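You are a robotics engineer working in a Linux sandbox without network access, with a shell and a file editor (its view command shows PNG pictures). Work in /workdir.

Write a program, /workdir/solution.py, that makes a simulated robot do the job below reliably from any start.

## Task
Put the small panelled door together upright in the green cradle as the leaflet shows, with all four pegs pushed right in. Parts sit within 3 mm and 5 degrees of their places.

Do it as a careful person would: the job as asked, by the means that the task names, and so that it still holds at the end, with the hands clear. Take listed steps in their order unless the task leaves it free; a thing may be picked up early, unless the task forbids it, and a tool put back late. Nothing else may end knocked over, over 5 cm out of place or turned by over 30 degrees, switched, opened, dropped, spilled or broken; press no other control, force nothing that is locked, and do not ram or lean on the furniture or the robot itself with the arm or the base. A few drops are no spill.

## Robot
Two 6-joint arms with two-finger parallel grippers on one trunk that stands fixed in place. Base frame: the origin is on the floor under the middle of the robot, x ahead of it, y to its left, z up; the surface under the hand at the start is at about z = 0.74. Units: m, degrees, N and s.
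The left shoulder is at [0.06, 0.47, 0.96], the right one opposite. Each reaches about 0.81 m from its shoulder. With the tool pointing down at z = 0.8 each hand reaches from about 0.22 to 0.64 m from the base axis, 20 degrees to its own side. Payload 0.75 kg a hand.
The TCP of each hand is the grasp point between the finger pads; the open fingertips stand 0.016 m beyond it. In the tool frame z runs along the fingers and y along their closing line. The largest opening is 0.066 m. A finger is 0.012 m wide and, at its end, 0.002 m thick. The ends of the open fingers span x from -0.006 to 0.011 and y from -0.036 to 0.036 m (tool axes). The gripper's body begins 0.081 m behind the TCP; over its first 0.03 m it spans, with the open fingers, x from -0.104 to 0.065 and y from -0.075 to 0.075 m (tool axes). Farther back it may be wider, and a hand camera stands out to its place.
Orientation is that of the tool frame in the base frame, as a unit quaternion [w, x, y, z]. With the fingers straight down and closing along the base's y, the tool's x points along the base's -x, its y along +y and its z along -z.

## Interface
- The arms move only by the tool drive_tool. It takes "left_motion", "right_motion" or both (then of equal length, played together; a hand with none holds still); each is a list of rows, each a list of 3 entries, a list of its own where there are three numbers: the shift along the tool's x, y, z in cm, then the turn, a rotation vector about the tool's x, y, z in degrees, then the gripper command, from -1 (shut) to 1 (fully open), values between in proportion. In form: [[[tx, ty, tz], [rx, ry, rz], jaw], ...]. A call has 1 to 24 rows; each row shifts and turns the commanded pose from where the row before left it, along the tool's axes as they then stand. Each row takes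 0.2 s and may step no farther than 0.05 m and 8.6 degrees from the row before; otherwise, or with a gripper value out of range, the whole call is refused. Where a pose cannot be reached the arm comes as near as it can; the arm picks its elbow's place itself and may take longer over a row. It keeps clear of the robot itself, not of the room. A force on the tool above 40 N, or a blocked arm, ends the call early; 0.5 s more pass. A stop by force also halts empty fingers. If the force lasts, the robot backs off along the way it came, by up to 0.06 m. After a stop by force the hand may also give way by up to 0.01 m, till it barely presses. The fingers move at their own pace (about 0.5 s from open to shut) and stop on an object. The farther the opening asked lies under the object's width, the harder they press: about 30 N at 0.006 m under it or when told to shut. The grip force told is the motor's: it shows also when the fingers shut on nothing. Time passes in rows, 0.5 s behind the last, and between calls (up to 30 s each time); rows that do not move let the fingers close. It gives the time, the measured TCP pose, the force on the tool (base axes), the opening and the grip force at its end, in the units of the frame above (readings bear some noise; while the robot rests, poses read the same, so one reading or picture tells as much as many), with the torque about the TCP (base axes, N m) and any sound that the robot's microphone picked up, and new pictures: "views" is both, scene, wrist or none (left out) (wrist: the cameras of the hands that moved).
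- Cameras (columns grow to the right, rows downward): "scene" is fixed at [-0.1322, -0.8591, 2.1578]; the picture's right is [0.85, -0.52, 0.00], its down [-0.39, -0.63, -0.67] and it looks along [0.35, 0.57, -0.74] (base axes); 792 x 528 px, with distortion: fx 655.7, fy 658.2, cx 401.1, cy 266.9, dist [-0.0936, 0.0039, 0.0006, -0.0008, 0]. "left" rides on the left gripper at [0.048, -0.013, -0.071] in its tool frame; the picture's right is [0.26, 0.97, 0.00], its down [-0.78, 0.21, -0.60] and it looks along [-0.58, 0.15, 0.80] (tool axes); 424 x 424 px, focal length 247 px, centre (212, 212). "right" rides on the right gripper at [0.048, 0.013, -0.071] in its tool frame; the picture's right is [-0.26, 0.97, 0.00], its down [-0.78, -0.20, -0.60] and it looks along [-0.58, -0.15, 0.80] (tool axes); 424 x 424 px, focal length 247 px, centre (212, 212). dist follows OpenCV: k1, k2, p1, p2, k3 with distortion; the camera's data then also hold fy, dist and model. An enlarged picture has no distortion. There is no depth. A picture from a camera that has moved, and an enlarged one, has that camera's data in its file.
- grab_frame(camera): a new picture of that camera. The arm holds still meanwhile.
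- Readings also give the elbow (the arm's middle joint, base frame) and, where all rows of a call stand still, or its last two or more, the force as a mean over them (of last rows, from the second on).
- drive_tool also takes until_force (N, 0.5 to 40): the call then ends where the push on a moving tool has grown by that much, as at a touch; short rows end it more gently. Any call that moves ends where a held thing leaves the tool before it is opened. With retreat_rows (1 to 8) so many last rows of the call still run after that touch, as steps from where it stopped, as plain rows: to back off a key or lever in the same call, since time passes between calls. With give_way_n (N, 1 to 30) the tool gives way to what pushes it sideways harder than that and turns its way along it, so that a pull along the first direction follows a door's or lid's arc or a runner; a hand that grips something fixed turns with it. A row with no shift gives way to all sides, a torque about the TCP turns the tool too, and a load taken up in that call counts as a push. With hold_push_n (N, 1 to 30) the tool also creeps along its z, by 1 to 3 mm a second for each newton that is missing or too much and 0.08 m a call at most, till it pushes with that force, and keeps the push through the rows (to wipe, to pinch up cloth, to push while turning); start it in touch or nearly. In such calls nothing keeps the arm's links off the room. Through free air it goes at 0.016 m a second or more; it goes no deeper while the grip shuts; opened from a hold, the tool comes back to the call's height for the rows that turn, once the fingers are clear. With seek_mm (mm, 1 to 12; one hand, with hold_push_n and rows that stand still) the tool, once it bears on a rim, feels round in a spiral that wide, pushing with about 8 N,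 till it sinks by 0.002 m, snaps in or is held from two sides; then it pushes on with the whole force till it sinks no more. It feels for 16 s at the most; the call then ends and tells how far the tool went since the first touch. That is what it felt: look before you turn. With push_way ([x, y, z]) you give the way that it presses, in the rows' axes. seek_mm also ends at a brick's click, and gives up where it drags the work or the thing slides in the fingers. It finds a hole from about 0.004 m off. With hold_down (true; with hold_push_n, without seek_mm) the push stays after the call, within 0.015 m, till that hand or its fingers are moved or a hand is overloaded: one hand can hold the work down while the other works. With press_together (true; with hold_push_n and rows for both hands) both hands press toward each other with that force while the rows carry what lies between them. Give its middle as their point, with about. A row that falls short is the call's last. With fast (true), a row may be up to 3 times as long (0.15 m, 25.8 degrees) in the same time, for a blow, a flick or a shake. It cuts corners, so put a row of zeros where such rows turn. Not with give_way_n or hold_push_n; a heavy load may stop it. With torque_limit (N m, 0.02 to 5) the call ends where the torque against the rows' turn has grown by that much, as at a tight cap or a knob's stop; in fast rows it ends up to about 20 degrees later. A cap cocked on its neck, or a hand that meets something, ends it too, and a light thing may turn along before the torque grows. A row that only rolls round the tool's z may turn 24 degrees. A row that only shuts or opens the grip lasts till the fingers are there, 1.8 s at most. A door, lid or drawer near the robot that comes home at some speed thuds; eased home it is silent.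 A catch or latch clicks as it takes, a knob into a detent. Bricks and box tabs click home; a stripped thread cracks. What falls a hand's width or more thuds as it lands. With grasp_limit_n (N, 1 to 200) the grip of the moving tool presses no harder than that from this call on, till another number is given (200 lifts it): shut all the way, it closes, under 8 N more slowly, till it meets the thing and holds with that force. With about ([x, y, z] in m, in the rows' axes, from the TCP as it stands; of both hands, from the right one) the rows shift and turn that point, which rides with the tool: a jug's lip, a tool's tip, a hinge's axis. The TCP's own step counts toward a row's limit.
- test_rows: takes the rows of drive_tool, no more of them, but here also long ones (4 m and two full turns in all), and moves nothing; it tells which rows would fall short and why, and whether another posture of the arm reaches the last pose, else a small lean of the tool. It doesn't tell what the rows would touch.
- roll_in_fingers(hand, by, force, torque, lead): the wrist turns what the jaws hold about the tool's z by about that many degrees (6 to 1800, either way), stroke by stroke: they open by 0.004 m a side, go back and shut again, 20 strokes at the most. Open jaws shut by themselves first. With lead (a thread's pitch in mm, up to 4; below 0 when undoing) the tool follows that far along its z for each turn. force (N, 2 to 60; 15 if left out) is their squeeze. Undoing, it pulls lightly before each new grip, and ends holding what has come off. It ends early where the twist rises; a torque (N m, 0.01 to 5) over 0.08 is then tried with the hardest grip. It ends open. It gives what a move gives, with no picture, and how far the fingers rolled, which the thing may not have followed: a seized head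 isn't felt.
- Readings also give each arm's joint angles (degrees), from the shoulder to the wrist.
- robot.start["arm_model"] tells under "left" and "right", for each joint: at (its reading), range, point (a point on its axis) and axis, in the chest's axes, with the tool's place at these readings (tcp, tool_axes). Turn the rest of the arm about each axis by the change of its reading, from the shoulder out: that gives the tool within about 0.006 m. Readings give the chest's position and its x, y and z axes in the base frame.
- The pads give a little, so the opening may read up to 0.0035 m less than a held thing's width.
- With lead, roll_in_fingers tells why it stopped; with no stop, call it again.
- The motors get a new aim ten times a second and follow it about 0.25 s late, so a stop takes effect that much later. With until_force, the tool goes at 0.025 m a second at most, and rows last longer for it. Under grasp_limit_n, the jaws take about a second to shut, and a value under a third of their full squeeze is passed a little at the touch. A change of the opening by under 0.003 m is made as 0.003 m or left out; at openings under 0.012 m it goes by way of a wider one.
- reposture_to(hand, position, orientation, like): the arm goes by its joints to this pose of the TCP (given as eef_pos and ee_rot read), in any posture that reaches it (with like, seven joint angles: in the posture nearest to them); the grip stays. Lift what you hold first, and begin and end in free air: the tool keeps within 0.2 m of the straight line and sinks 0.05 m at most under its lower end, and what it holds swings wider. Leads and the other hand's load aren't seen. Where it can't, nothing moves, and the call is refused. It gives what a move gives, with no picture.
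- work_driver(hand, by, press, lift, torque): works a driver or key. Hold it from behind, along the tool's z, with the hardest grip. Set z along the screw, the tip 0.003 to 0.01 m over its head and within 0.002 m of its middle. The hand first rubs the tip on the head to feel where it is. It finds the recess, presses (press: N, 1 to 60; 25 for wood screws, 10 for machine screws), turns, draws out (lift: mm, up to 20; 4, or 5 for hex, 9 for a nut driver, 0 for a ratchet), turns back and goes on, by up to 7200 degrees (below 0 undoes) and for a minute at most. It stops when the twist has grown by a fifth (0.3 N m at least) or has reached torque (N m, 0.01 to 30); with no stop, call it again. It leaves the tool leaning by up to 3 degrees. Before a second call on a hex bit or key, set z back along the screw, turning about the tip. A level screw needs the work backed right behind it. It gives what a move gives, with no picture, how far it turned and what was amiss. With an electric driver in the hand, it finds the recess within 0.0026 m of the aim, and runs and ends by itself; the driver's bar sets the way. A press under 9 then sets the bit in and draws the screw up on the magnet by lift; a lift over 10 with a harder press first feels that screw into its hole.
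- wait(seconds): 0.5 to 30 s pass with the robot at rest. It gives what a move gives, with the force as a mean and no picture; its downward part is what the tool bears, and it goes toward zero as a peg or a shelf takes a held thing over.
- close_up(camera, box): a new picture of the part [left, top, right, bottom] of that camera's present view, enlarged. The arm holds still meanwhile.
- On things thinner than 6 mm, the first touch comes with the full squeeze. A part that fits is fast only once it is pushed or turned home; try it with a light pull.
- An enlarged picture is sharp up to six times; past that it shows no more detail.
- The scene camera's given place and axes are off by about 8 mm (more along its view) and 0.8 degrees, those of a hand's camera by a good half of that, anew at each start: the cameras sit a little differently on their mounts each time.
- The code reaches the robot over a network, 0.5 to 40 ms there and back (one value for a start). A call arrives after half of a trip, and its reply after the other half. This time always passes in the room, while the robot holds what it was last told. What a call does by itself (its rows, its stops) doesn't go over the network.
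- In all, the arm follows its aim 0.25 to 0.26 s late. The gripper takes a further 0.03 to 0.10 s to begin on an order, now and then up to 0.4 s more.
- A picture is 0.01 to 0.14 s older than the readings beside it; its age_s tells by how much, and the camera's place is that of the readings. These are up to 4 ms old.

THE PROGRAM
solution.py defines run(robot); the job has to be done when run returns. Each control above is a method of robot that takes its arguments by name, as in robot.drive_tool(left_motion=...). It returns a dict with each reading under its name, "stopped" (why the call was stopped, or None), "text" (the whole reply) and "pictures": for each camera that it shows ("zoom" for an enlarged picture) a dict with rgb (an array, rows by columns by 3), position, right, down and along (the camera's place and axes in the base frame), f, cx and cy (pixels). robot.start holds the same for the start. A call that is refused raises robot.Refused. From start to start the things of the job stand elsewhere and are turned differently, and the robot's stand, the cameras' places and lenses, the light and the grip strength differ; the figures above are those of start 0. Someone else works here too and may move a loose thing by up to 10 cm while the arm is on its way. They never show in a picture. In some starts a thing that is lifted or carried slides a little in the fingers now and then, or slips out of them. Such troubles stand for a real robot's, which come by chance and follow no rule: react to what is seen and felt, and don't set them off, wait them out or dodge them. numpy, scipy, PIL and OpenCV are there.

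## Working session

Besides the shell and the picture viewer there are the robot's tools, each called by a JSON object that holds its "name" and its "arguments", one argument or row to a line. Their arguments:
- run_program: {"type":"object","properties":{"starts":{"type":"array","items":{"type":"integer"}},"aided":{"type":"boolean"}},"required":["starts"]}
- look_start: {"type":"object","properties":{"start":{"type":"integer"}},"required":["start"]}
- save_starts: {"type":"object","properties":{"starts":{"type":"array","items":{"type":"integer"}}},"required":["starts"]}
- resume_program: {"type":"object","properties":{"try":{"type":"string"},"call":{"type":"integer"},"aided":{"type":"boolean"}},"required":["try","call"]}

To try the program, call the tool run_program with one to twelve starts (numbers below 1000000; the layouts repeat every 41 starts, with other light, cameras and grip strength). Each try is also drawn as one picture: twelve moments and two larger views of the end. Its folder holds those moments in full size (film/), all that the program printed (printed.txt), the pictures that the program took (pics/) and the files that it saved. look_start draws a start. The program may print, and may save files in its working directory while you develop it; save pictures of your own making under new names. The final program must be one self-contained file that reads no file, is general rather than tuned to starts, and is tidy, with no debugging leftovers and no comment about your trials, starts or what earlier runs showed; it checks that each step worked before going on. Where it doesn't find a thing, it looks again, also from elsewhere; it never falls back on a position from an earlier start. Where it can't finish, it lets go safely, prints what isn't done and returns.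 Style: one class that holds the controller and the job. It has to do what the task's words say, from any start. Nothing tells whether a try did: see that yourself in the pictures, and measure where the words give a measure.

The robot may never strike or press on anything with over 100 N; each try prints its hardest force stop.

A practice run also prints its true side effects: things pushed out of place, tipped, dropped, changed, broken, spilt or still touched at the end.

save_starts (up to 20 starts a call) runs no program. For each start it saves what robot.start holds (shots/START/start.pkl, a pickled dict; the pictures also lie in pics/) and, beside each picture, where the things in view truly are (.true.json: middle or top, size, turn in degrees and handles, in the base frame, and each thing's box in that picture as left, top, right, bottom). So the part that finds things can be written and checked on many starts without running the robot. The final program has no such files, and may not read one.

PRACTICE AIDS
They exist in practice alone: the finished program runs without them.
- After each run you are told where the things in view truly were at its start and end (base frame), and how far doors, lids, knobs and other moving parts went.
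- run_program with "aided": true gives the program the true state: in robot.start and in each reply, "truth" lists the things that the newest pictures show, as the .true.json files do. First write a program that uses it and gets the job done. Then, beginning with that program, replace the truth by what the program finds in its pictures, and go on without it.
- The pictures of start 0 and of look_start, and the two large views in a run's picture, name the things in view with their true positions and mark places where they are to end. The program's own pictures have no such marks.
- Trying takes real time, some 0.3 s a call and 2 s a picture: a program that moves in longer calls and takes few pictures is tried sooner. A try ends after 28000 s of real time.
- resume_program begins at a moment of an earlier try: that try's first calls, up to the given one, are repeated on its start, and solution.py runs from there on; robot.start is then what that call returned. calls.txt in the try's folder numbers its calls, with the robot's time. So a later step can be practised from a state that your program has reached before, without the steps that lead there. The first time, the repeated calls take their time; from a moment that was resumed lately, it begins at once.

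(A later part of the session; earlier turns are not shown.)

```bash
cd /workdir/dev; cat src/a_geo.py src/b_kit.py
```

```text
"""Puts the panelled door together in its cradle.

Lengths are in mm, joint angles in degrees and twists in mm and radians. Unless a name says
otherwise, a pose is a 4 x 4 matrix in the frame of the kit's board: the origin lies on the board
under the middle of the cradle, x points away from the robot, y to its left and z up.
"""
import contextlib
import itertools
from types import SimpleNamespace as Bag

import cv2
import numpy as np
from scipy.spatial.transform import Rotation

X, Y, Z = 0, 1, 2
ORIGIN = np.zeros(3)


class Setback(Exception):
    """A step went wrong; the message says how."""


def ensure(condition, trouble):
    if not condition:
        raise Setback(trouble)


# ---------------------------------------------------------------- poses

def pose_of(rotation, position):
    rotation, position = np.asarray(rotation, float), np.asarray(position, float)
    pose = np.zeros(np.broadcast_shapes(rotation.shape[:-2], position.shape[:-1]) + (4, 4))
    pose[..., :3, :3], pose[..., :3, 3], pose[..., 3, 3] = rotation, position, 1
    return pose


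def shift(x=0.0, y=0.0, z=0.0):
    return pose_of(np.eye(3), np.stack(np.broadcast_arrays(x, y, z), -1))


def turn(axis, degrees):
    angle = np.radians(degrees)
    pose = np.tile(np.eye(4), np.shape(angle) + (1, 1))
    i, j = (axis + 1) % 3, (axis + 2) % 3
    pose[..., i, i] = pose[..., j, j] = np.cos(angle)
    pose[..., j, i], pose[..., i, j] = np.sin(angle), -np.sin(angle)
    return pose


def inv(pose):
    back = np.swapaxes(pose[..., :3, :3], -1, -2)
    return pose_of(back, -(back @ pose[..., :3, 3:])[..., 0])


def apply(pose, points):
    """Moves points (..., 3); a stack of poses gives a stack of results."""
    points = np.asarray(points, float)
    moved = points.reshape(-1, 3) @ np.swapaxes(pose[..., :3, :3], -1, -2) + pose[..., None, :3, 3]
    return moved.reshape(pose.shape[:-2] + points.shape)


def motion(twist):
    twist = np.asarray(twist, float)
    rotation = Rotation.from_rotvec(twist[..., 3:].reshape(-1, 3)).as_matrix()
    return pose_of(rotation.reshape(twist.shape[:-1] + (3, 3)), twist[..., :3])


def twist_of(pose):
    vector = Rotation.from_matrix(pose[..., :3, :3].reshape(-1, 3, 3)).as_rotvec()
    return np.concatenate([pose[..., :3, 3], vector.reshape(pose.shape[:-2] + (3,))], -1)


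def six(mm, degrees):
    """A twist from lengths and angles, each given as one number or as three."""
    return np.concatenate([np.broadcast_to(mm, 3), np.radians(np.broadcast_to(degrees, 3))])


def adjoint(pose):
    """Carries a twist from the frame of the pose to the frame in which the pose is given."""
    rotation = pose[:3, :3]
    return np.block([[rotation, np.cross(pose[:3, 3], rotation.T).T], [np.zeros((3, 3)), rotation]])


def norm(vectors):
    return np.linalg.norm(vectors, axis=-1)


def unit(vectors):
    return vectors / (norm(vectors)[..., None] + 1e-12)


def grid(*axes):
    return np.array(list(itertools.product(*axes)), float).T


# ---------------------------------------------------------------- convex blocks of eight corners

def box(x0, x1, y0, y1, z0, z1):
    return grid((x0, x1), (y0, y1), (z0, z1)).T


def face_normals(blocks):
    a, b, c, d = np.array([[0, 1, 3, 2], [4, 5, 7, 6], [0, 1, 5, 4], [2, 3, 7, 6], [0, 2, 6, 4], [1, 3, 7, 5]]).T
    normals = unit(np.cross(blocks[:, c] - blocks[:, a], blocks[:, d] - blocks[:, b]))
    outward = (blocks[:, a] + blocks[:, c]) / 2 - blocks.mean(1, keepdims=True)
    return normals * np.sign((normals * outward).sum(-1, keepdims=True))


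def separation(first, second, axes):
    """The distance between paired blocks along the best of their given axes; below 0 they overlap."""
    a, b = (np.ascontiguousarray((blocks @ axes.transpose(0, 2, 1)).transpose(1, 0, 2)) for blocks in (first, second))
    return np.maximum(a.min(0) - b.max(0), b.min(0) - a.max(0)).max(1)


def clearance(moving, fixed, enough):
    """For each set of moving blocks (n, m, 8, 3), the gap to the fixed ones, between 0 and enough."""
    corners = np.ascontiguousarray(moving.transpose(2, 3, 0, 1))
    rough = np.full(moving.shape[:2] + (len(fixed),), -np.inf, np.float32)
    for low, high, bottom, top in zip(corners.min(0), corners.max(0), fixed.min(1).T, fixed.max(1).T):
        np.maximum(rough, np.maximum(low[..., None] - top, bottom - high[..., None]), out=rough)
    gaps = np.full(len(moving), float(enough))
    n, m, k = np.nonzero(rough < enough)
    order = np.argsort(rough[n, m, k])
    for some in np.array_split(order, len(order) // 1500 + 1):
        some = some[np.maximum(rough[n[some], m[some], k[some]], 0) < gaps[n[some]]]
        first, second = moving[n[some], m[some]], fixed[k[some]]
        gap = separation(first, second, np.concatenate([face_normals(first), face_normals(second)], 1))
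        close = gap < gaps[n[some]]
        first, second = first[close], second[close]
        edges = [blocks[:, [1, 3, 5, 7, 2, 4]] - blocks[:, [0, 2, 4, 6, 0, 0]] for blocks in (first, second)]
        crossed = unit(np.cross(edges[0][:, :, None], edges[1][:, None, [0, 4, 5]]).reshape(-1, 18, 3) + 1e-6)
        gap[close] = np.maximum(gap[close], separation(first, second, crossed))
        np.minimum.at(gaps, n[some], np.maximum(gap, 0))
    return gaps


def hidden(eye, points, blocks, grown=-0.03):
    """Tells for each point whether a block stands between it and the eye."""
    result = np.zeros(len(points), bool)
    rays = (points - eye).astype(np.float32)
    centres = blocks.mean(1) - eye
    radii = norm(blocks - blocks.mean(1, keepdims=True)).max(1) + abs(grown)
    along = unit(rays) @ centres.T
    ray, block = np.nonzero((norm(centres) ** 2 - along ** 2 < radii ** 2) & (along > -radii))
    normals = face_normals(blocks)
    room = ((blocks - eye) @ normals.transpose(0, 2, 1)).max(1) + grown
    slope = np.einsum('nfi,ni->nf', normals[block], rays[ray]) + 1e-9
    reach = room[block] / slope
    enter = np.where(slope < 0, reach, 0).max(1, initial=0)
    leave = np.where(slope > 0, reach, 1).min(1, initial=1)
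    result[ray[enter < leave]] = True
    return result


# ---------------------------------------------------------------- the arms

UPPER_ARM, FOREARM, HAND, CRANK = 305.9, 300.0, 199.7, 11.31
JOINT_LOW = np.array([-120, -70, CRANK + 13, -168, 12, -170])
JOINT_HIGH = np.array([120, 67, 150, 168, 116, 170])
JOINT_LEVER = np.array([11.0, 11.0, 8.0, 4.0, 4.0, 2.5])
FULL_OPENING = 66.0
FINGERTIP = np.array([2.5, 0.0, 16.0])


def links(q):
    """The frames after each of the six joints, from the shoulder; the last one is the tool's."""
    q = np.moveaxis(np.asarray(q, float), -1, 0)
    steps = [turn(Z, q[0]), turn(Y, q[1] + CRANK), shift(z=UPPER_ARM) @ turn(Y, q[2] - CRANK),
             shift(z=FOREARM) @ turn(Z, q[3]), turn(Y, q[4]), turn(Z, q[5]) @ shift(z=HAND)]
    return np.stack(list(itertools.accumulate(steps, np.matmul)), -3)


def forward(q):
    return links(q)[..., 5, :, :]


def inverse(tool):
    """The joint angles for tool poses given from the shoulder; out of reach the elbow is straight."""
    wrist = tool[..., :3, 3] - HAND * tool[..., :3, 2]
    bend = np.arccos(np.clip((norm(wrist) ** 2 - UPPER_ARM ** 2 - FOREARM ** 2) / (2 * UPPER_ARM * FOREARM), -1, 1))
    lean = (np.arctan2(norm(wrist[..., :2]), wrist[..., 2])
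            - np.arctan2(FOREARM * np.sin(bend), UPPER_ARM + FOREARM * np.cos(bend)))
    waist = np.arctan2(wrist[..., 1], wrist[..., 0])
    rest = inv(turn(Z, np.degrees(waist)) @ turn(Y, np.degrees(lean + bend))) @ tool
    q = [waist, lean, bend, np.arctan2(rest[..., 1, 2], rest[..., 0, 2]),
         np.arccos(np.clip(rest[..., 2, 2], -1, 1)), np.arctan2(rest[..., 2, 1], -rest[..., 2, 0])]
    return np.degrees(np.stack(q, -1)) + [0, -CRANK, CRANK, 0, 0, 0]


def jacobian(q, point=ORIGIN):
    """The twist of a point of the hand (by default the TCP) per degree of each joint."""
    frames = links(q)
    axes = np.stack([frames[..., joint, :3, axis] for joint, axis in enumerate((Z, Y, Y, Z, Y, Z))], -2)
    place = apply(frames[..., 5, :, :], point)
    speeds = np.cross(axes, place[..., None, :] - frames[..., :3, 3])
    return np.radians(np.swapaxes(np.concatenate([speeds, axes], -1), -1, -2))


def gravity(q, load=0.0):
    """The torques in N m that the links' weights and a load in kg put on the joints."""
    hand = -9.81e-3 * np.degrees(0.65 * jacobian(q, [-10, 0, -100]) + load * jacobian(q))[..., Z, :]
    upper, fore = np.sin(np.radians(q[..., 1] + CRANK)), np.sin(np.radians(q[..., 1] + q[..., 2]))
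    hand[..., 1] += 3.8 * upper + 1.32 * fore
    hand[..., 2] += 1.32 * fore
    return hand


def hand_blocks(side, opening):
    """The hand in its tool frame: the two fingers first, then the body and the camera."""
    finger = np.array([[-26, 3, -50], [-2.5, 0, 16.3], [-15, 30, -50], [-2.5, 2, 16.3],
                       [31, 3, -50], [7.5, 0, 16.3], [21, 30, -50], [7.5, 2, 16.3]]) + [0, opening / 2, 0]
    root, lens = box(-26, 31, opening / 2 - 8, opening / 2 + 30, -72, -50), -13 * side
    return np.array([finger, finger * [1, -1, 1], root, root * [1, -1, 1],
                     box(-22, 22, -76, 76, -101, -70), box(-34, 34, -76, 76, -102, -88),
                     box(-31, 31, -31, 31, -228, -100), box(-106, -54, -24, 24, -145, -104),
                     box(-56, -28, -22, 22, -139, -118), box(36, 68, lens - 25, lens + 25, -112, -64)])


def camera_mount(side):
    axes = np.array([[0.256 * side, 0.9666, 0], [-0.776, 0.205 * side, -0.5965], [-0.5765, 0.1535 * side, 0.8026]])
    return pose_of(Rotation.from_matrix(axes.T).as_matrix(), [48, -13 * side, -71])


# ---------------------------------------------------------------- the kit

def ring(centre, axis, radius):
    angles = np.linspace(0, 2 * np.pi, 17)
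    points = np.tile(np.array(centre, float), (17, 1))
    points[:, (axis + 1) % 3] += radius * np.cos(angles)
    points[:, (axis + 2) % 3] += radius * np.sin(angles)
    return np.stack([points[:-1], points[1:]], 1)


def shape_of(edges, blocks, hull, rods=(), doubt=0.1):
    """Edges to be seen, solid blocks that hide them, a simpler hull to keep clear of, and the edges' doubt.

    Each entry of the stride, taken as a twist about the middle, moves the shape's corners by 1 mm.
    """
    low, size = hull.min((0, 1)), np.ptp(hull, (0, 1))
    return Bag(edges=np.array(edges), blocks=np.array(blocks), hull=hull, rods=rods, doubt=doubt, size=size,
               middle=low + size / 2, axis=np.eye(3)[np.argmax(size)],
               stride=np.append(np.ones(3), 2 / np.sqrt(size @ size - size ** 2)))


def joinery(boxes, cuts=(), holes=(), hull=None, doubt=0.06):
    """A shape made of boxes less cuts, with the mouths of its peg holes as (centre, radius)."""
    boxes, cuts = (np.array(item, float).reshape(-1, 3, 2) for item in (boxes, cuts))
    ticks = [np.unique(np.concatenate([boxes, cuts])[:, axis]) for axis in range(3)]
    middles = np.stack(np.meshgrid(*[(t[1:] + t[:-1]) / 2 for t in ticks], indexing='ij'), -1)[..., None, :]
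    in_box, in_cut = (((middles > b[:, :, 0]) & (middles < b[:, :, 1])).all(-1).any(-1) for b in (boxes, cuts))
    solid = in_box & ~in_cut
    edges = [edge for centre, radius in holes for edge in ring(centre, X, radius)]
    for axis in range(3):
        i, j = (axis + 1) % 3, (axis + 2) % 3
        cells = np.pad(solid.transpose(i, j, axis), 1).astype(int)
        around = cells[1:, 1:] + cells[1:, :-1] + cells[:-1, 1:] + cells[:-1, :-1]
        for count in (1, 3):
            change = np.diff((around == count).astype(int), axis=2)
            for (a, b, start), (_, _, end) in zip(np.argwhere(change == 1), np.argwhere(change == -1)):
                edge = np.zeros((2, 3))
                edge[:, i], edge[:, j], edge[:, axis] = ticks[i][a], ticks[j][b], ticks[axis][[start, end]]
                edges.append(edge)
    blocks, uncovered = [], solid.copy()
    for low in np.argwhere(solid):
        if uncovered[tuple(low)]:
            high = low + 1
            for axis in (Z, Y, X):
                while (high[axis] < solid.shape[axis]
                       and solid[tuple(map(slice, low, high + np.eye(3, dtype=int)[axis]))].all()):
                    high[axis] += 1
            uncovered[tuple(map(slice, low, high))] = False
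            blocks.append(box(*[ticks[axis][end[axis]] for axis in range(3) for end in (low, high)]))
    hull = np.array([box(*item.ravel()) for item in (boxes if hull is None else np.array(hull))])
    return shape_of(edges, blocks, hull, doubt=doubt)


def turned(rods, rings):
    """A shape turned about z: rods are (from, to, radius) and rings are (height, radius)."""
    cores = np.array([box(-0.9 * r, 0.9 * r, -0.37 * r, 0.37 * r, low, high) for low, high, r in rods])
    return shape_of(np.concatenate([ring((0, 0, z), Z, r) for z, r in rings]),
                    apply(turn(Z, np.arange(0, 180, 45)), cores).reshape(-1, 8, 3),
                    np.array([box(-r, r, -r, r, low, high) for low, high, r in rods]), rods)


def rail(height, groove):
    return joinery([(-10, 10, -88.6, 88.6, 0, height), (-3.45, 3.45, -125, 125, 0, height)],
                   [(-3.85, 3.85, -98, 98, *groove)],
                   [((x, y, height / 2), 4.85) for x in (-3.45, 3.45) for y in (-HOLE_Y, HOLE_Y)])


def grips(kind, axis, width, xs, ys, zs):
    """Tool poses in a part's frame with the fingertips at given spots, closing along an axis.

    A grip costs more the less of the pads it uses and the less room it leaves the part to slide down.
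    """
    x, y, z, angle, flip = grid(xs, ys, zs, np.arange(0, 360, 7.5), (0, 180))
    across = (turn(Z, 90), np.eye(4), turn(X, 90))[axis]
    tools = shift(x, y, z) @ turn(axis, angle) @ across @ turn(Z, flip) @ shift(*-FINGERTIP)
    hull = SHAPES[kind].hull
    if SHAPES[kind].rods:
        core = apply(inv(tools), grid([0], [0], np.arange(*SHAPES[kind].rods[-1][:2], 0.4)).T) - FINGERTIP
        covered = ((abs(core[..., X]) < 4.5) & (core[..., Z] < -1)).sum(-1)
    else:
        pad = apply(tools, grid(np.arange(-2, 8, 1.5), [width / 2 - 0.3], np.arange(15.5, 5, -1.5)).T)[:, :, None]
        covered = ((pad > hull.min(1)) & (pad < hull.max(1))).all(-1).any(-1).sum(-1)
    usable = (covered >= 8) & (clearance(apply(tools, hand_blocks(0, width)[2:]), hull, 8) >= 8)
    shallow = np.maximum(0, 1 - (hull[..., Z].max() - z[usable]) / 19.5)
    return Bag(tools=tools[usable], width=width, costs=12 / covered[usable] + 8 * shallow)


def stances(kind):
    """The poses in which a part may rest, with its middle at the origin; first on its broad side along x."""
    flat, across = turn(Y, 90), turn(Z, 90)
    ways = ([turn(Y, 97), np.eye(4), turn(Y, 180)] if kind == 'peg' else [flat] if kind == 'panel' else
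            [across @ flat, across] if 'rail' in kind else [flat, flat @ across, np.eye(4)])
    return np.array(ways) @ shift(*-SHAPES[kind].middle)


HOLE_Y = 107.0
SHAPES = {
    'board': joinery([(-210, 109.5, -389.5, 389.5, -18, 0), (17, 63, 177, 381, 0, 34.6),
                      (-46, 66, -350, -190, 0, 24.5), (-105.4, -75, 169.4, 351, 0, 15.8),
                      (-49.7, -35.5, -102, 102, 0, 8), (-25, 25, 145.5, 160, 0, 8), (-25, 25, -160, -145.5, 0, 8)],
                     doubt=0.3),
    'cradle': joinery([(-35, 35, -145, 145, 0, 45), (10.45, 35, -145, 145, 0, 75)],
                      [(-10.45, 10.45, -125.5, 125.5, 36, 80)]),
    'bottom rail': rail(44, (35, 45)),
    'top rail': rail(36, (-1, 9)),
    'stile': joinery([(-9.87, 9.87, -17.85, 17.85, 0, 209.9)],
                     [(-3.9, 3.9, -20, 20, 173.5, 211), (-3.9, 3.9, -20, 20, -1, 44.5), (-3.9, 3.9, -20, -8.9, -1, 211)],
                     [((x, 0, z), 4.4) for x in (-9.87, 9.87) for z in (22, 192)]),
    'muntin': joinery([(-10, -3.85, -15, 15, 8.4, 137.4), (3.85, 10, -15, 15, 8.4, 137.4),
                       (-3.5, 3.5, -6, 6, 0, 145.8), (-3.85, 3.85, -6, 6, 8.4, 137.4)],
                      hull=[(-10, 10, -15, 15, 8.4, 137.4), (-3.5, 3.5, -6, 6, 0, 145.8)]),
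    'panel': joinery([(-3.2, 3.2, -22.35, 22.35, 0, 145.9)], doubt=0.15),
    'peg': turned([(2, 19, 4), (19, 29.6, 7)], [(0, 2.4), (19, 7), (29.6, 7), (31.2, 5.4)]),
}
WEIGHTS = {'bottom rail': 0.11, 'top rail': 0.09, 'stile': 0.075, 'muntin': 0.045, 'panel': 0.03, 'peg': 0.002}

# The board's racks, and where parts are first looked for on it.
KIT_PLACES = [('cradle', 0, 0), ('bottom rail', -100, 0), ('top rail', -165, 0), ('stile', 40, 350), ('stile', 40, 275),
              ('muntin', 40, 205), *[('panel', x, y) for x in (-30, 50) for y in (-225, -315)],
              *[('peg', -90, y) for y in (335, 285, 235, 185)]]
SEARCH_SPOTS = np.array([(-90, y, 30) for y in (0, 150, -150, 310, -310)]
                        + [(110, y, 50) for y in (0, 200, -200)] + [(0, y, 30) for y in (460, -460)], float)

# What stands around the board: the table, a wall, the leaflet, and other things at the table's far end.
ROOM = np.array([box(-270, 600, -1500, 700, -200, -19), box(-900, 600, 625, 900, -200, 900),
                 box(185, 400, -260, 300, -19, 290), box(-270, 600, -1500, -560, -19, 50)])

# How far a part in the door may move when the door is touched, and when it is pushed itself.
PLAY = {'bottom rail': six((0.25, 0.3, 0.03), (0.02, 0.1, 0.08)), 'top rail': six((0.7, 0.7, 0.3), (0.1, 0.3, 0.3)),
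        'stile': six((0.25, 0.3, 0.05), (0.25, 0.25, 0.4)), 'muntin': six((0.2, 0.4, 0.05), (0.15, 0.2, 0.5)),
        'panel': six((0.3, 0.5, 0.05), (0.15, 0.2, 0.5)), 'peg': six(0.5, (1, 1, 0))}
UPSET = {'bottom rail': six((1, 1, 4), (1.5, 2, 0.5)), 'top rail': six((2, 2, 4), (1.5, 1, 1)),
         'stile': six((0.5, 1, 2), (2, 1.2, 1)), 'muntin': six((0.5, 4, 1.5), (1.5, 2, 1)),
         'panel': six((1, 5, 2), (2, 2, 3)), 'peg': six((0.7, 0.7, 5), (3, 3, 0))}

# How near to its place a part's middle must be to be home, and to be in its joint at all.
HOME = {'bottom rail': six((2, 2, 1.8), (1, 3, 1)), 'top rail': six((2.5, 2.5, 1.8), (1, 3, 2)),
        'stile': six((2.8, 2.2, 2), (1.5, 2, 3)), 'muntin': six((2.5, 2.3, 2), (2, 3, 4)),
        'panel': six((2.5, 2.8, 2), (2, 3, 4)), 'peg': six((3.5, 3.5, 1.6), (12, 12, 180))}
ENGAGED = {'bottom rail': six((5, 6, 12), (4, 12, 3)), 'top rail': six((5, 6, 14), (5, 8, 3)),
           'stile': six((6, 8, 30), (5, 5, 5)), 'muntin': six((5, 25, 6), (6, 5, 8)),
           'panel': six((6, 9, 14), (5, 5, 15)), 'peg': six((5, 5, 15), (20, 20, 180))}

ALONG_RAIL = (-45, -30, -15, 0, 15, 30, 45)
GRIPS = {
    'bottom rail': [grips('bottom rail', X, 20, [0], ALONG_RAIL, (12, 24, 28, 32, 36, 39)),
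                    grips('bottom rail', Z, 44, (-5, 5), (-30, 0, 30), [22])],
    'top rail': [grips('top rail', X, 20, [0], ALONG_RAIL, (9, 16, 27)),
                 grips('top rail', Z, 36, (-5, 5), (-30, 0, 30), [18])],
    'stile': [grips('stile', X, 20, [0], (-8, 0, 8), range(55, 175, 20)),
              grips('stile', Y, 35.8, (-8, -3, 3, 8), [0], range(55, 175, 20))],
    'muntin': [grips('muntin', X, 20, [0], [0], range(45, 135, 20)),
               grips('muntin', Y, 30, (-8, -3, 3, 8), [0], range(45, 135, 20))],
    'panel': [grips('panel', X, 6.5, [0], (-10, 0, 10), (45, 65, 85, 105, 125, 138)),
              grips('panel', Y, 44.7, (-5, -3, -1, 0, 1, 3, 5), [0], (45, 73, 100, 126, 143, 145))],
    'peg': [grips('peg', Y, 14, (-2.5, 0, 2.5), [0], (22.5, 24.5))],
}
```

```bash
cd /workdir/dev; cat src/c_vis.py src/d_ctl.py
```

```text
# ---------------------------------------------------------------- pictures

WRIST = Bag(f=246.9, centre=211.5, size=424)


def view_of(picture):
    """A picture without distortion, its logarithm, and the camera's reported pose in the base frame."""
    rgb, f = picture['rgb'], picture['f']
    centre = np.array([picture['cx'], picture['cy']]) - 0.5
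    if picture.get('dist') is not None:
        given, wanted = (np.array([[f, 0, centre[0]], [0, fy, centre[1]], [0, 0, 1]]) for fy in (picture['fy'], f))
        rgb = cv2.undistort(rgb, given, np.array(picture['dist'], float), None, wanted)
    axes = Rotation.from_matrix(np.array([picture['right'], picture['down'], picture['along']]).T).as_matrix()
    return Bag(rgb=rgb, image=cv2.GaussianBlur(np.log(rgb.astype(np.float32) + 20), (0, 0), 0.7), f=f, centre=centre,
               size=np.array(rgb.shape[1::-1]), reported=pose_of(axes, np.array(picture['position']) * 1000),
               maps={}, mask=1, toll=0)


def project(view, points):
    """The pixels of points given in the camera's frame."""
    return view.centre + view.f * points[..., :2] / np.maximum(points[..., 2:], 1e-3)


def image_normals(points, directions):
    along = unit(directions[..., :2] * points[..., 2:] - points[..., :2] * directions[..., 2:])
    return np.stack([-along[..., 1], along[..., 0]], -1)


def outline(view, shape, pose, step):
    """Points every step pixels along a shape's edges, for its pose in the camera's frame.

    Gives them with their directions in the shape's own frame, and the number of each one's edge.
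    """
    edges, eye = [shape.edges], inv(pose)[:3, 3]
    for low, high, radius in shape.rods:
        side = radius * unit(np.array([-eye[1], eye[0], 0]))
        edges.append([[sign * side + [0, 0, z] for z in (low, high)] for sign in (1, -1)])
    edges = np.concatenate(edges)
    seen = apply(pose, edges)
    first, last = np.zeros(len(edges)), np.ones(len(edges))
    for border in ([view.f, 0, view.centre[0] - 3], [-view.f, 0, view.size[0] - 4 - view.centre[0]],
                   [0, view.f, view.centre[1] - 3], [0, -view.f, view.size[1] - 4 - view.centre[1]]):
        a, b = (seen @ border).T
        cross = a / np.where(a == b, 1e-9, a - b)
        first = np.where(a < 0, np.maximum(first, np.where(b < 0, 2, cross)), first)
        last = np.where((b < 0) & (a >= 0), np.minimum(last, cross), last)
    start, end = (seen[:, 0] + t[:, None] * (seen[:, 1] - seen[:, 0]) for t in (first, last))
    length = norm(project(view, start) - project(view, end)) * (last > first)
    counts = (length / step + np.arange(len(edges)) * 0.618 % 0.9).astype(int)
    number = np.repeat(np.arange(len(edges)), counts)
    share = (np.arange(len(number)) - (np.cumsum(counts) - counts)[number] + 0.5) / counts[number]
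    share = share * start[number, 2] / (share * start[number, 2] + (1 - share) * end[number, 2])
    directions = edges[number, 1] - edges[number, 0]
    share = first[number] + share * (last - first)[number]
    return edges[number, 0] + share[:, None] * directions, unit(directions), number


def find_edges(view, pixels, normals, radii):
    """How far along its normal the likeliest edge lies from each pixel, and whether there is one."""
    reach = int(np.ceil(radii.max()))
    steps = np.arange(-reach - 2, reach + 3)
    line = pixels[:, None] + steps[:, None] * normals[:, None]
    colour = 0
    for aside in range(-2, 3):
        spots = (line + aside * normals[:, None, ::-1] * [1, -1]).astype(np.float32)
        colour = colour + cv2.remap(view.image, spots[..., 0], spots[..., 1], cv2.INTER_LINEAR,
                                    borderMode=cv2.BORDER_REPLICATE)
    contrast, light = norm(colour[:, 3:-1] - colour[:, 1:-3]) / 10, np.exp(colour / 5)
    slope = norm(light[:, 2:] - light[:, :-2])
    before, here, after, steps = slope[:, :-2], slope[:, 1:-1], slope[:, 2:], steps[2:-2]
    peaks = (here >= before) & (here > after) & (contrast > 0.02) & (abs(steps) <= radii[:, None] + 0.5)
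    merit = peaks * np.sqrt(np.minimum(contrast, 0.3)) * np.exp(-0.5 * (steps / (0.6 * radii[:, None])) ** 2)
    best = (np.arange(len(merit)), merit.argmax(1))
    between = 0.5 * (before[best] - after[best]) / np.minimum(before[best] - 2 * here[best] + after[best], -1e-9)
    return steps[best[1]] + between, merit[best] > 0


def edge_maps(view, blur):
    """For eight directions, how much more of an edge there is near each pixel than is usual around it.

    Edges count only within the view's mask, and there they must exceed its toll.
    """
    if blur not in view.maps:
        dx, dy = (cv2.Sobel(view.image, cv2.CV_32F, *order) / 8 for order in ((1, 0), (0, 1)))
        slopes = [norm(dx * np.cos(a) + dy * np.sin(a)).astype(np.float32) for a in np.arange(8) * np.pi / 8]
        maps = []
        for k, slope in enumerate(slopes):
            edge = np.clip(slope - slopes[k - 4] - 0.005, 0, 0.06) / 0.06 * view.mask
            edge = cv2.GaussianBlur(cv2.dilate(edge, np.ones((2 * int(blur / 2) + 1,) * 2)), (0, 0), blur * 0.7)
            maps.append(np.pad(edge - (0.5 * cv2.blur(edge, (31, 31)) + view.toll) * view.mask, 1))
        view.maps[blur] = np.array(maps)
    return view.maps[blur]


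def match(view, points, directions, poses, blur):
    """How well edge points fit the picture for each of many poses in the camera's frame."""
    maps, scores = edge_maps(view, blur), []
    points, directions = points.astype(np.float32), directions.astype(np.float32)
    for some in np.array_split(poses.astype(np.float32), 1 + len(poses) * len(points) // 300000):
        axes = some[:, :3, :3].transpose(0, 2, 1)
        seen, ahead = points @ axes + some[:, None, :3, 3], directions @ axes
        along = ahead[..., :2] * seen[..., 2:] - seen[..., :2] * ahead[..., 2:]
        way = np.rint(np.arctan2(along[..., 0], -along[..., 1]) * 8 / np.pi).astype(int) % 8
        pixels = np.clip(project(view, seen) + 1.5, 0, view.size + 1).astype(int)
        scores.append(maps[way, pixels[..., 1], pixels[..., 0]].mean(1))
    return np.concatenate(scores)


def hunt(view, points, directions, place, spread, random, count=3000):
    """The twist, of about the covariance spread, at which place(twists) makes the edge points fit best."""
    keep = random.permutation(len(points))[:250]
    points, directions, root = points[keep], directions[keep], np.linalg.cholesky(spread)
    draws = random.normal(size=(count, 6)) * random.uniform(0.3, 1.5, (count, 1))
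    moved = project(view, apply(place(draws[:100] @ root.T), points)) - project(view, apply(place(np.zeros(6)), points))
    pixels = np.median(norm(moved)) + 0.5
    for blur in [b for b in (8, 4) if b < pixels / 2.5] + [2, 1]:
        scores = match(view, points, directions, place(draws @ root.T), blur) - 0.001 * norm(draws) ** 2
        best = draws[np.argsort(-scores)[:40]]
        scatter = random.normal(size=(40, count // 60, 6)) * min(0.5, 0.8 * blur / pixels)
        draws = np.concatenate([best, (best[:, None] + scatter).reshape(-1, 6)])
    return best[0] @ root.T


# ---------------------------------------------------------------- the robot

TABLE_HEIGHT = 740.0
POINTING_DOWN = turn(Y, 180)
ROBOT_STAND = box(-400, 160, -700, 700, 0, 850)
MODEL_DOUBT = np.concatenate([six(25, 1.2), np.full(6, 3.0), six(3, 0.25)])
BACK_OFF, TAKING_SPARE, LEAVING_SPARE = 36.0, 5.0, 3.0
HANDOVER_COST, DETOUR_COST = 2.0, 40.0
SURE_MARGIN, DRAW = 30.0, 0.15
ROW_UNITS = six(10, 1)
JOINT_SETS = np.array(list(itertools.product((0, 1), repeat=6))[1:])

# What each joint's aim must lie beyond its place, in degrees: a constant, a share of the gravity
# torque, and the same two for the friction against its way of moving. These are learnt as it moves.
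SLACK = np.array([[0, 0, 0.25, 0], [0.1, -0.2, 0.35, 0.06], [-0.2, -0.09, 0.3, 0.06],
                  [0, -0.8, 0.17, 0], [0, -0.65, 0.12, 0], [0, -0.5, 0.18, 0]])
SLACK_DOUBT = np.array([[0.1, 0.01, 0.08, 0.01], [0.2, 0.05, 0.12, 0.02], [0.2, 0.06, 0.1, 0.03],
                        [0.1, 0.3, 0.06, 0.05], [0.1, 0.2, 0.05, 0.05], [0.1, 0.3, 0.08, 0.05]])
TREMOR, TREMOR_LENGTH = six(0.55, 0.09), 4.5


class DoorBuilder:
    """Sees the kit, drives the two arms and does the job."""

    def __init__(self, robot):
        self.robot = robot
        self.random = np.random.default_rng(0)
        self.base, self.touched, self.mates, self.spots = np.eye(4), False, (), ()
        self.parts = [Bag(kind=kind, shape=SHAPES[kind], pose=shift(x, y), rack=shift(x, y), arm=None, lost=False,
                          fitted=kind == 'cradle', rest=None if kind == 'cradle' else shift(x, y), support=None,
                          missed=0)
                      for kind, x, y in [('board', 0, 0)] + KIT_PLACES]
        doubts = [six(1e-3, 1e-4) if part.kind == 'board' else
                  six((1.5, 1.5, 0.05), (0.03, 0.03, 0.6)) if 'rail' in part.kind else
                  six((0.4, 0.4, 0.05), (0.02, 0.02, 0.15)) if part.kind == 'cradle' else
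                  six((0.4, 0.4, 0.1), 0.5) for part in self.parts]
        self.spread = np.diag(np.concatenate(doubts) ** 2)
        for number, part in enumerate(self.parts):
            part.number, part.slots = number, slice(6 * number, 6 * number + 6)
        self.arms = []
        for name, side in (('left', 1), ('right', -1)):
            shoulder = np.add(robot.start['chest position'], robot.start['arm_model'][name]['point'][1]) * 1000
            self.arms.append(Bag(
                name=name, side=side, signs=np.array([-side, 1, 1, -side, 1, -side]), shoulder=shift(*shoulder),
                mount=camera_mount(side), model=np.zeros(18), spread=np.diag(MODEL_DOUBT ** 2), sightings=[],
                slack=SLACK.copy(), drift=np.zeros(6), slack_spread=np.eye(4) * SLACK_DOUBT[:, None] ** 2,
                jaw=FULL_OPENING, part=None, grip=None, width=0, in_step=False, views=[]))
        self.read(robot.start)
        for arm in self.arms:
            arm.aim, arm.command = arm.q, forward(arm.q)

    # ------------------------------------------------------------ where the arms are

    def read(self, reply):
        """Takes in the readings; the finer tool pose sharpens the rounded joint angles."""
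        for arm in self.arms:
            q = np.array(reply[arm.name + '_joint angles'])[[0, 1, 3, 4, 5, 6]] * arm.signs
            rotation = Rotation.from_quat(np.roll(reply[arm.name + '_ee_rot'], -1)).as_matrix()
            told = inv(arm.shoulder) @ pose_of(rotation, np.array(reply[arm.name + '_eef_pos']) * 1000)
            weights = 1 / six(0.04, 0.035)
            system = np.vstack([jacobian(q) * weights[:, None], np.eye(6) / 0.03])
            misfit = np.concatenate([self.error(forward(q), told) * weights, np.zeros(6)])
            arm.q = q + np.linalg.lstsq(system, misfit, rcond=None)[0]
            arm.opening = reply[arm.name + '_grip_width'] * 1000
            if arm.part:
                arm.part.pose = self.tool(arm) @ arm.grip
        return reply

    @staticmethod
    def error(pose, goal, point=ORIGIN):
        """The shift of a point and the turn, in the common axes, that lead from a pose to a goal."""
        return np.concatenate([apply(goal, point) - apply(pose, point), twist_of(goal @ inv(pose))[3:]])

    def other(self, arm):
        return self.arms[arm is self.arms[0]]

    def root(self, arm, model=None):
        return self.base @ arm.shoulder @ motion((arm.model if model is None else model)[:6])

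    def tool(self, arm, q=None, model=None):
        """The true tool pose, by the arm's learnt base pose and joint offsets."""
        model = arm.model if model is None else model
        return self.root(arm, model) @ forward((arm.q if q is None else q) + model[6:12])

    def lens(self, arm, model=None):
        return arm.mount @ motion((arm.model if model is None else model)[12:])

    def joints(self, arm, tool):
        return inverse(inv(self.root(arm)) @ tool) - arm.model[6:12]

    def headroom(self, arm, tool):
        """The least distance of any joint from its limit at a tool pose; below 0 it is out of reach."""
        q = self.joints(arm, tool)
        room = np.minimum(q - JOINT_LOW, JOINT_HIGH - q)
        room[..., 2] = np.minimum(room[..., 2], room[..., 2] + arm.model[8])
        return room.min(-1)

    def calibrate(self, arm):
        """Fits the arm's base pose, joint offsets and camera mount to all its sightings of the board."""
        q, seen, weights = (np.array(column) for column in zip(*arm.sightings))

        def misfit(model):
            cameras = self.tool(arm, q, model) @ self.lens(arm, model)
            return (weights @ twist_of(inv(seen) @ cameras)[..., None])[..., 0]

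        trust = np.ones(len(q))
        for _ in range(4):
            now = misfit(arm.model)
            slopes = np.stack([misfit(arm.model + step) - now for step in np.diag(MODEL_DOUBT * 1e-4)], -1) * 1e4
            system = (slopes * trust[:, None, None]).reshape(-1, 18)
            spread = np.linalg.inv(system.T @ system + np.eye(18))
            change = -spread @ (system.T @ (now * trust[:, None]).ravel() + arm.model / MODEL_DOUBT)
            arm.model = arm.model + change * MODEL_DOUBT
            trust = 1 / np.sqrt(1 + (misfit(arm.model) ** 2).sum(1) / 20)
        arm.spread = spread * np.outer(MODEL_DOUBT, MODEL_DOUBT)

    # ------------------------------------------------------------ driving

    @staticmethod
    def tremor(q):
        """How much the motors' aims scatter, in degrees for each joint."""
        return norm(np.linalg.pinv(jacobian(q)) * TREMOR)

    def slack_terms(self, arm, q, way):
        torque = gravity(q, WEIGHTS[arm.part.kind] if arm.part else 0)
        way = way * np.maximum(0.15, 1 - self.tremor(q) * [0, 1.1, 1.3, 0, 0, 0])
        return np.stack(np.broadcast_arrays(1, torque, way, way * abs(torque)), -1)

    def aim_for(self, arm, q, way):
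        """The aim under which joints that move in the given ways (-1, 0 or 1) come to rest at q."""
        return q + (self.slack_terms(arm, q, way) * arm.slack).sum(-1) + arm.drift

    def learn_slack(self, arm, aim, way):
        """Updates the slack of the joints that were pulled along by an aim."""
        terms, noise = self.slack_terms(arm, arm.q, way), 0.08 ** 2 + self.tremor(arm.q) ** 2
        surprise = np.clip(aim - self.aim_for(arm, arm.q, way), -0.6, 0.6)
        for joint in np.flatnonzero(way):
            spread = arm.slack_spread[joint] + np.diag([0.01, 0, 0.005, 0]) ** 2
            gain = spread @ terms[joint] / (terms[joint] @ spread @ terms[joint] + noise[joint])
            arm.slack[joint] += gain * surprise[joint]
            arm.slack_spread[joint] = spread - np.outer(gain, terms[joint] @ spread)
            arm.drift[joint] += 0.6 * surprise[joint]

    def mind_the_grips(self):
        """Ends the step if a hand has lost its part."""
        for arm in self.arms:
            if arm.part and arm.opening < arm.width - 4.5:
                part, arm.part = arm.part, None
                part.arm, part.lost = None, True
                raise Setback(f'the {part.kind} slipped out of the fingers')

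    def send(self, arm, aims):
        """Plays joint aims as rows; tells whether they all ran."""
        chain = [arm.aim]
        for aim in aims:
            step = twist_of(inv(forward(chain[-1])) @ forward(aim))
            count = int(max(norm(step[:3]) / 44, np.degrees(norm(step[3:])) / 7.8)) + 1
            chain.extend(np.linspace(chain[-1], aim, count + 1)[1:])
        rows, arm.aim = [], chain[-1]
        for pose in forward(np.array(chain[1:])):
            step = np.round(twist_of(inv(arm.command) @ pose) / ROW_UNITS, 2)
            arm.command = arm.command @ motion(step * ROW_UNITS)
            rows.append([step[:3].tolist(), step[3:].tolist(), round(2 * arm.jaw / FULL_OPENING - 1, 2)])
        while rows:
            reply = self.read(self.robot.drive_tool(**{arm.name + '_motion': rows[:24]}))
            if reply['stopped'] or 'short' in reply['text']:
                arm.aim, arm.command, arm.in_step = arm.q, forward(arm.q), False
                break
            rows = rows[24:]
        self.mind_the_grips()
        return not rows

    def follow(self, arm, path, pace, touching=False):
        """Leads the arm through joint angles at pace mm a row and leaves it resting without strain."""
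        start, points = arm.q, [arm.q]
        for goal in path:
            step = twist_of(inv(forward(points[-1])) @ forward(goal))
            length = max(norm(step[:3]), 230 * norm(step[3:]), 0.4 * abs((goal - points[-1]) * JOINT_LEVER).max())
            points.extend(np.linspace(points[-1], goal, int(length / pace) + 2)[1:])
        if pace > 6:
            points[-1:] = [points[-2] + share * (points[-1] - points[-2]) for share in (0.65, 0.9, 1)]
        points = np.array(points)
        steps = np.diff(points, axis=0)
        ways = np.sign(steps) * (abs(steps) > 0.002)
        arm.drift *= np.exp(-(1 + norm(steps * JOINT_LEVER).sum()) / TREMOR_LENGTH)
        aims = self.aim_for(arm, points, np.vstack([ways[:1], ways]))
        done = self.send(arm, [*aims, aims[-1], aims[-1], aims[-1] if touching else self.aim_for(arm, points[-1], 0)])
        travel = norm((arm.q - start) * JOINT_LEVER)
        self.touched |= touching
        if arm.part:
            self.loosen([arm.part], six(min(0.3, 0.04 + travel / 300), min(0.08, 0.01 + travel / 1000)), self.tool(arm))
        done &= touching or norm(self.error(forward(arm.q), forward(points[-1]))[:3]) < 20
        if done and not touching:
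            self.learn_slack(arm, aims[-1], ways[-1] * ((points[-1] - start) * ways[-1] > 0))
        return done

    def line(self, arm, start, goal, point=ORIGIN):
        """Joint angles that take a point of the hand straight from one tool pose to another."""
        step = self.error(start, goal, point)
        shares = np.linspace(0, 1, int(norm(step[:3]) / 12 + norm(step[3:]) * 15) + 2)[1:, None]
        about = apply(start, point)
        return self.joints(arm, shift(*about) @ motion(shares * step) @ shift(*-about) @ start)

    def glide(self, arm, goal, pace=5.0, point=ORIGIN, touching=False):
        return self.follow(arm, self.line(arm, self.tool(arm), goal, point), pace, touching)

    def slopes(self, arm, point):
        """The twist of a point of the hand, in the common axes, per degree of each joint."""
        return np.kron(np.eye(2), self.root(arm)[:3, :3]) @ jacobian(arm.q + arm.model[6:12], point)

    def nudge(self, arm, goal, tolerance, point, touching=False):
        """Moves the fewest and finest joints that bring a point of the hand to a goal close by."""
        error = self.error(self.tool(arm), goal, point) / tolerance
        slopes = self.slopes(arm, point) / tolerance[:, None] * JOINT_SETS[:, None]
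        squares = slopes.transpose(0, 2, 1) @ slopes
        nudges = np.linalg.solve(squares + 0.1 * np.eye(6), (error @ slopes)[..., None])
        left = ((error - (slopes @ nudges)[..., 0]) ** 2).sum(1) + 0.03 ** 2 * np.trace(squares, axis1=1, axis2=2)
        return self.follow(arm, [arm.q + nudges[left.argmin(), :, 0]], 1.5, touching)

    def settle(self, arm, goal, tolerance, point=ORIGIN, rounds=4, touching=False):
        """Nudges the arm until a point of the hand is within tolerance of a goal; tells whether it is."""
        for remaining in range(rounds, -1, -1):
            if abs(self.error(self.tool(arm), goal, point) / tolerance).max() < 1:
                return True
            if not remaining or not self.nudge(arm, goal, tolerance, point, touching):
                return False

    def set_jaw(self, arm, opening):
        opening = float(np.clip(opening, 0, FULL_OPENING))
        if opening != arm.jaw:
            arm.jaw = opening
            self.send(arm, [arm.aim] * 4)

    def get_in_step(self, arm, q):
        """Goes to joint angles by naming the pose outright, after which the robot's aim is known."""
        pose = arm.shoulder @ forward(q)
        with contextlib.suppress(self.robot.Refused):
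            reply = self.read(self.robot.reposture_to(
                hand=arm.name, position=(pose[:3, 3] / 1000).tolist(), like=np.insert(q * arm.signs, 2, 0).tolist(),
                orientation=np.roll(Rotation.from_matrix(pose[:3, :3]).as_quat(), 1).tolist()))
            arm.in_step = not reply['stopped']
            arm.aim = q if arm.in_step else arm.q
            arm.command = forward(arm.aim)

    # ------------------------------------------------------------ finding a way

    def body(self, arm, q=None, opening=None, loaded=True):
        """The blocks of the hand, the arm's links and the part it holds, for any stack of joint angles."""
        frames = self.root(arm) @ links((arm.q if q is None else q) + arm.model[6:12])
        hand = hand_blocks(arm.side, arm.opening if opening is None else opening)
        blocks = [apply(frames[..., 5, :, :], hand),
                  apply(frames[..., 2, :, :], [box(-36, 36, -42, 42, -40, FOREARM + 25)]),
                  apply(frames[..., 1, :, :], [box(-70, 40, -45, 45, 0, UPPER_ARM)])]
        if arm.part and loaded:
            blocks.append(apply(frames[..., 5, :, :] @ arm.grip, arm.part.shape.hull))
        return np.concatenate(blocks, -3)

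    def things(self, without=()):
        """The blocks of the room and of all parts that no hand holds."""
        blocks = [apply(part.pose, part.shape.hull) for part in self.parts
                  if not part.arm and not part.lost and not any(part is item for item in without)]
        return np.concatenate([ROOM, apply(self.base, [ROBOT_STAND]), *blocks])

    def route(self, arm, goal, margin, count):
        """Joint angles that lead to a goal clear of everything and keep a held part over the board, or None.

        Two trees grow from the ends toward count random places until they meet.
        """
        fixed = np.concatenate([self.things(), self.body(self.other(arm))])
        ends = np.array([arm.q, goal])
        at_ends = clearance(self.body(arm, ends), fixed, margin)

        def length(a, b):
            return norm((a - b) * JOINT_LEVER)

        def depth(q):
            return apply(self.tool(arm, q) @ arm.grip, arm.part.shape.middle)[:, X] if arm.part else np.zeros(len(q))

        def free(q):
            needed = np.minimum(margin, (at_ends + 0.08 * np.maximum(length(q[:, None], ends) - 25, 0)).min(1)) - 1.5
            return ((clearance(self.body(arm, q), fixed, margin) >= np.maximum(needed, min(0.3, *at_ends)))
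                    & (depth(q) > min(-150, *depth(ends)) - 600 / margin))

        def between(a, b):
            return np.linspace(a, b, int(length(a, b) / 14) + 3)[1:-1]

        def passable(a, b):
            q = between(a, b)
            return free(q[np.linspace(0, len(q) - 1, 7).astype(int)[1:-1]]).all() and free(q).all()

        def straightened(way):
            farthest = next(k for k in range(len(way) - 1, 0, -1) if k == 1 or passable(way[0], way[k]))
            return way[:1] + (straightened(way[farthest:]) if farthest < len(way) - 1 else way[-1:])

        if passable(*ends):
            return [goal]
        share = np.clip(self.random.uniform(-0.7, 1.7, (count, 1)), 0, 1)
        lengths = self.random.uniform(40, 240, (2, count)) * (self.random.random((2, count)) < [[0.85], [0.5]])
        offsets = self.random.uniform((-1, -0.5, -0.1), (0.2, 0.5, 1), (count, 3)).T * lengths[0]
        tools = shift(*offsets) @ self.tool(arm, arm.q + share * (goal - arm.q)) @ shift(z=-lengths[1] / 2)
        places = np.clip(self.joints(arm, tools), JOINT_LOW + [0, 0, 5, 0, 0, 0], JOINT_HIGH)
        trees, found = [[[end]] for end in ends], []
        for place in places[free(places)]:
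            branches = []
            for tree in trees:
                branch = min(tree, key=lambda nodes: length(nodes[-1], place) + 25 * len(nodes))
                q = between(branch[-1], place)
                reached = np.argmin(np.append(free(q), False))
                if reached == len(q):
                    branches.append(branch + [place])
                    tree.append(branches[-1])
                elif reached > 6:
                    tree.append(branch + [q[reached - 4]])
            if len(branches) == 2:
                found.append(np.array(straightened(branches[0] + branches[1][-2::-1])))
            if len(found) == 4:
                break
        return min(found, key=lambda way: (length(way[1:], way[:-1]) + 150).sum())[1:] if found else None

    def move(self, arm, goal, give_way=True):
        """Takes the arm through free air to joint angles; tells whether it got there."""
        margin = 20 if len(arm.sightings) > 2 else 55
        if not arm.in_step:
            self.get_in_step(arm, self.aim_for(arm, arm.q, 0))
        other = self.other(arm)
        give_way = give_way and not other.part
        in_the_way = clearance(self.body(arm, goal[None]), self.body(other), margin)[0] < margin
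        path = None if in_the_way and give_way else self.route(arm, goal, margin, 150)
        if path is None and give_way:
            self.park(other, False)
        for share, count in ((1, 150), (0.6, 300), (0.4, 800)):
            path = self.route(arm, goal, margin * share, count) if path is None else path
        return path is not None and all(self.follow(arm, [q], 20 if arm.part else 30) for q in path)

    def rest_joints(self, arm):
        return inverse(shift(230, 20 * arm.side, 160) @ POINTING_DOWN)

    def park(self, arm, give_way=True):
        return abs(arm.q - self.rest_joints(arm)).max() < 3 or self.move(arm, self.rest_joints(arm), give_way)
```

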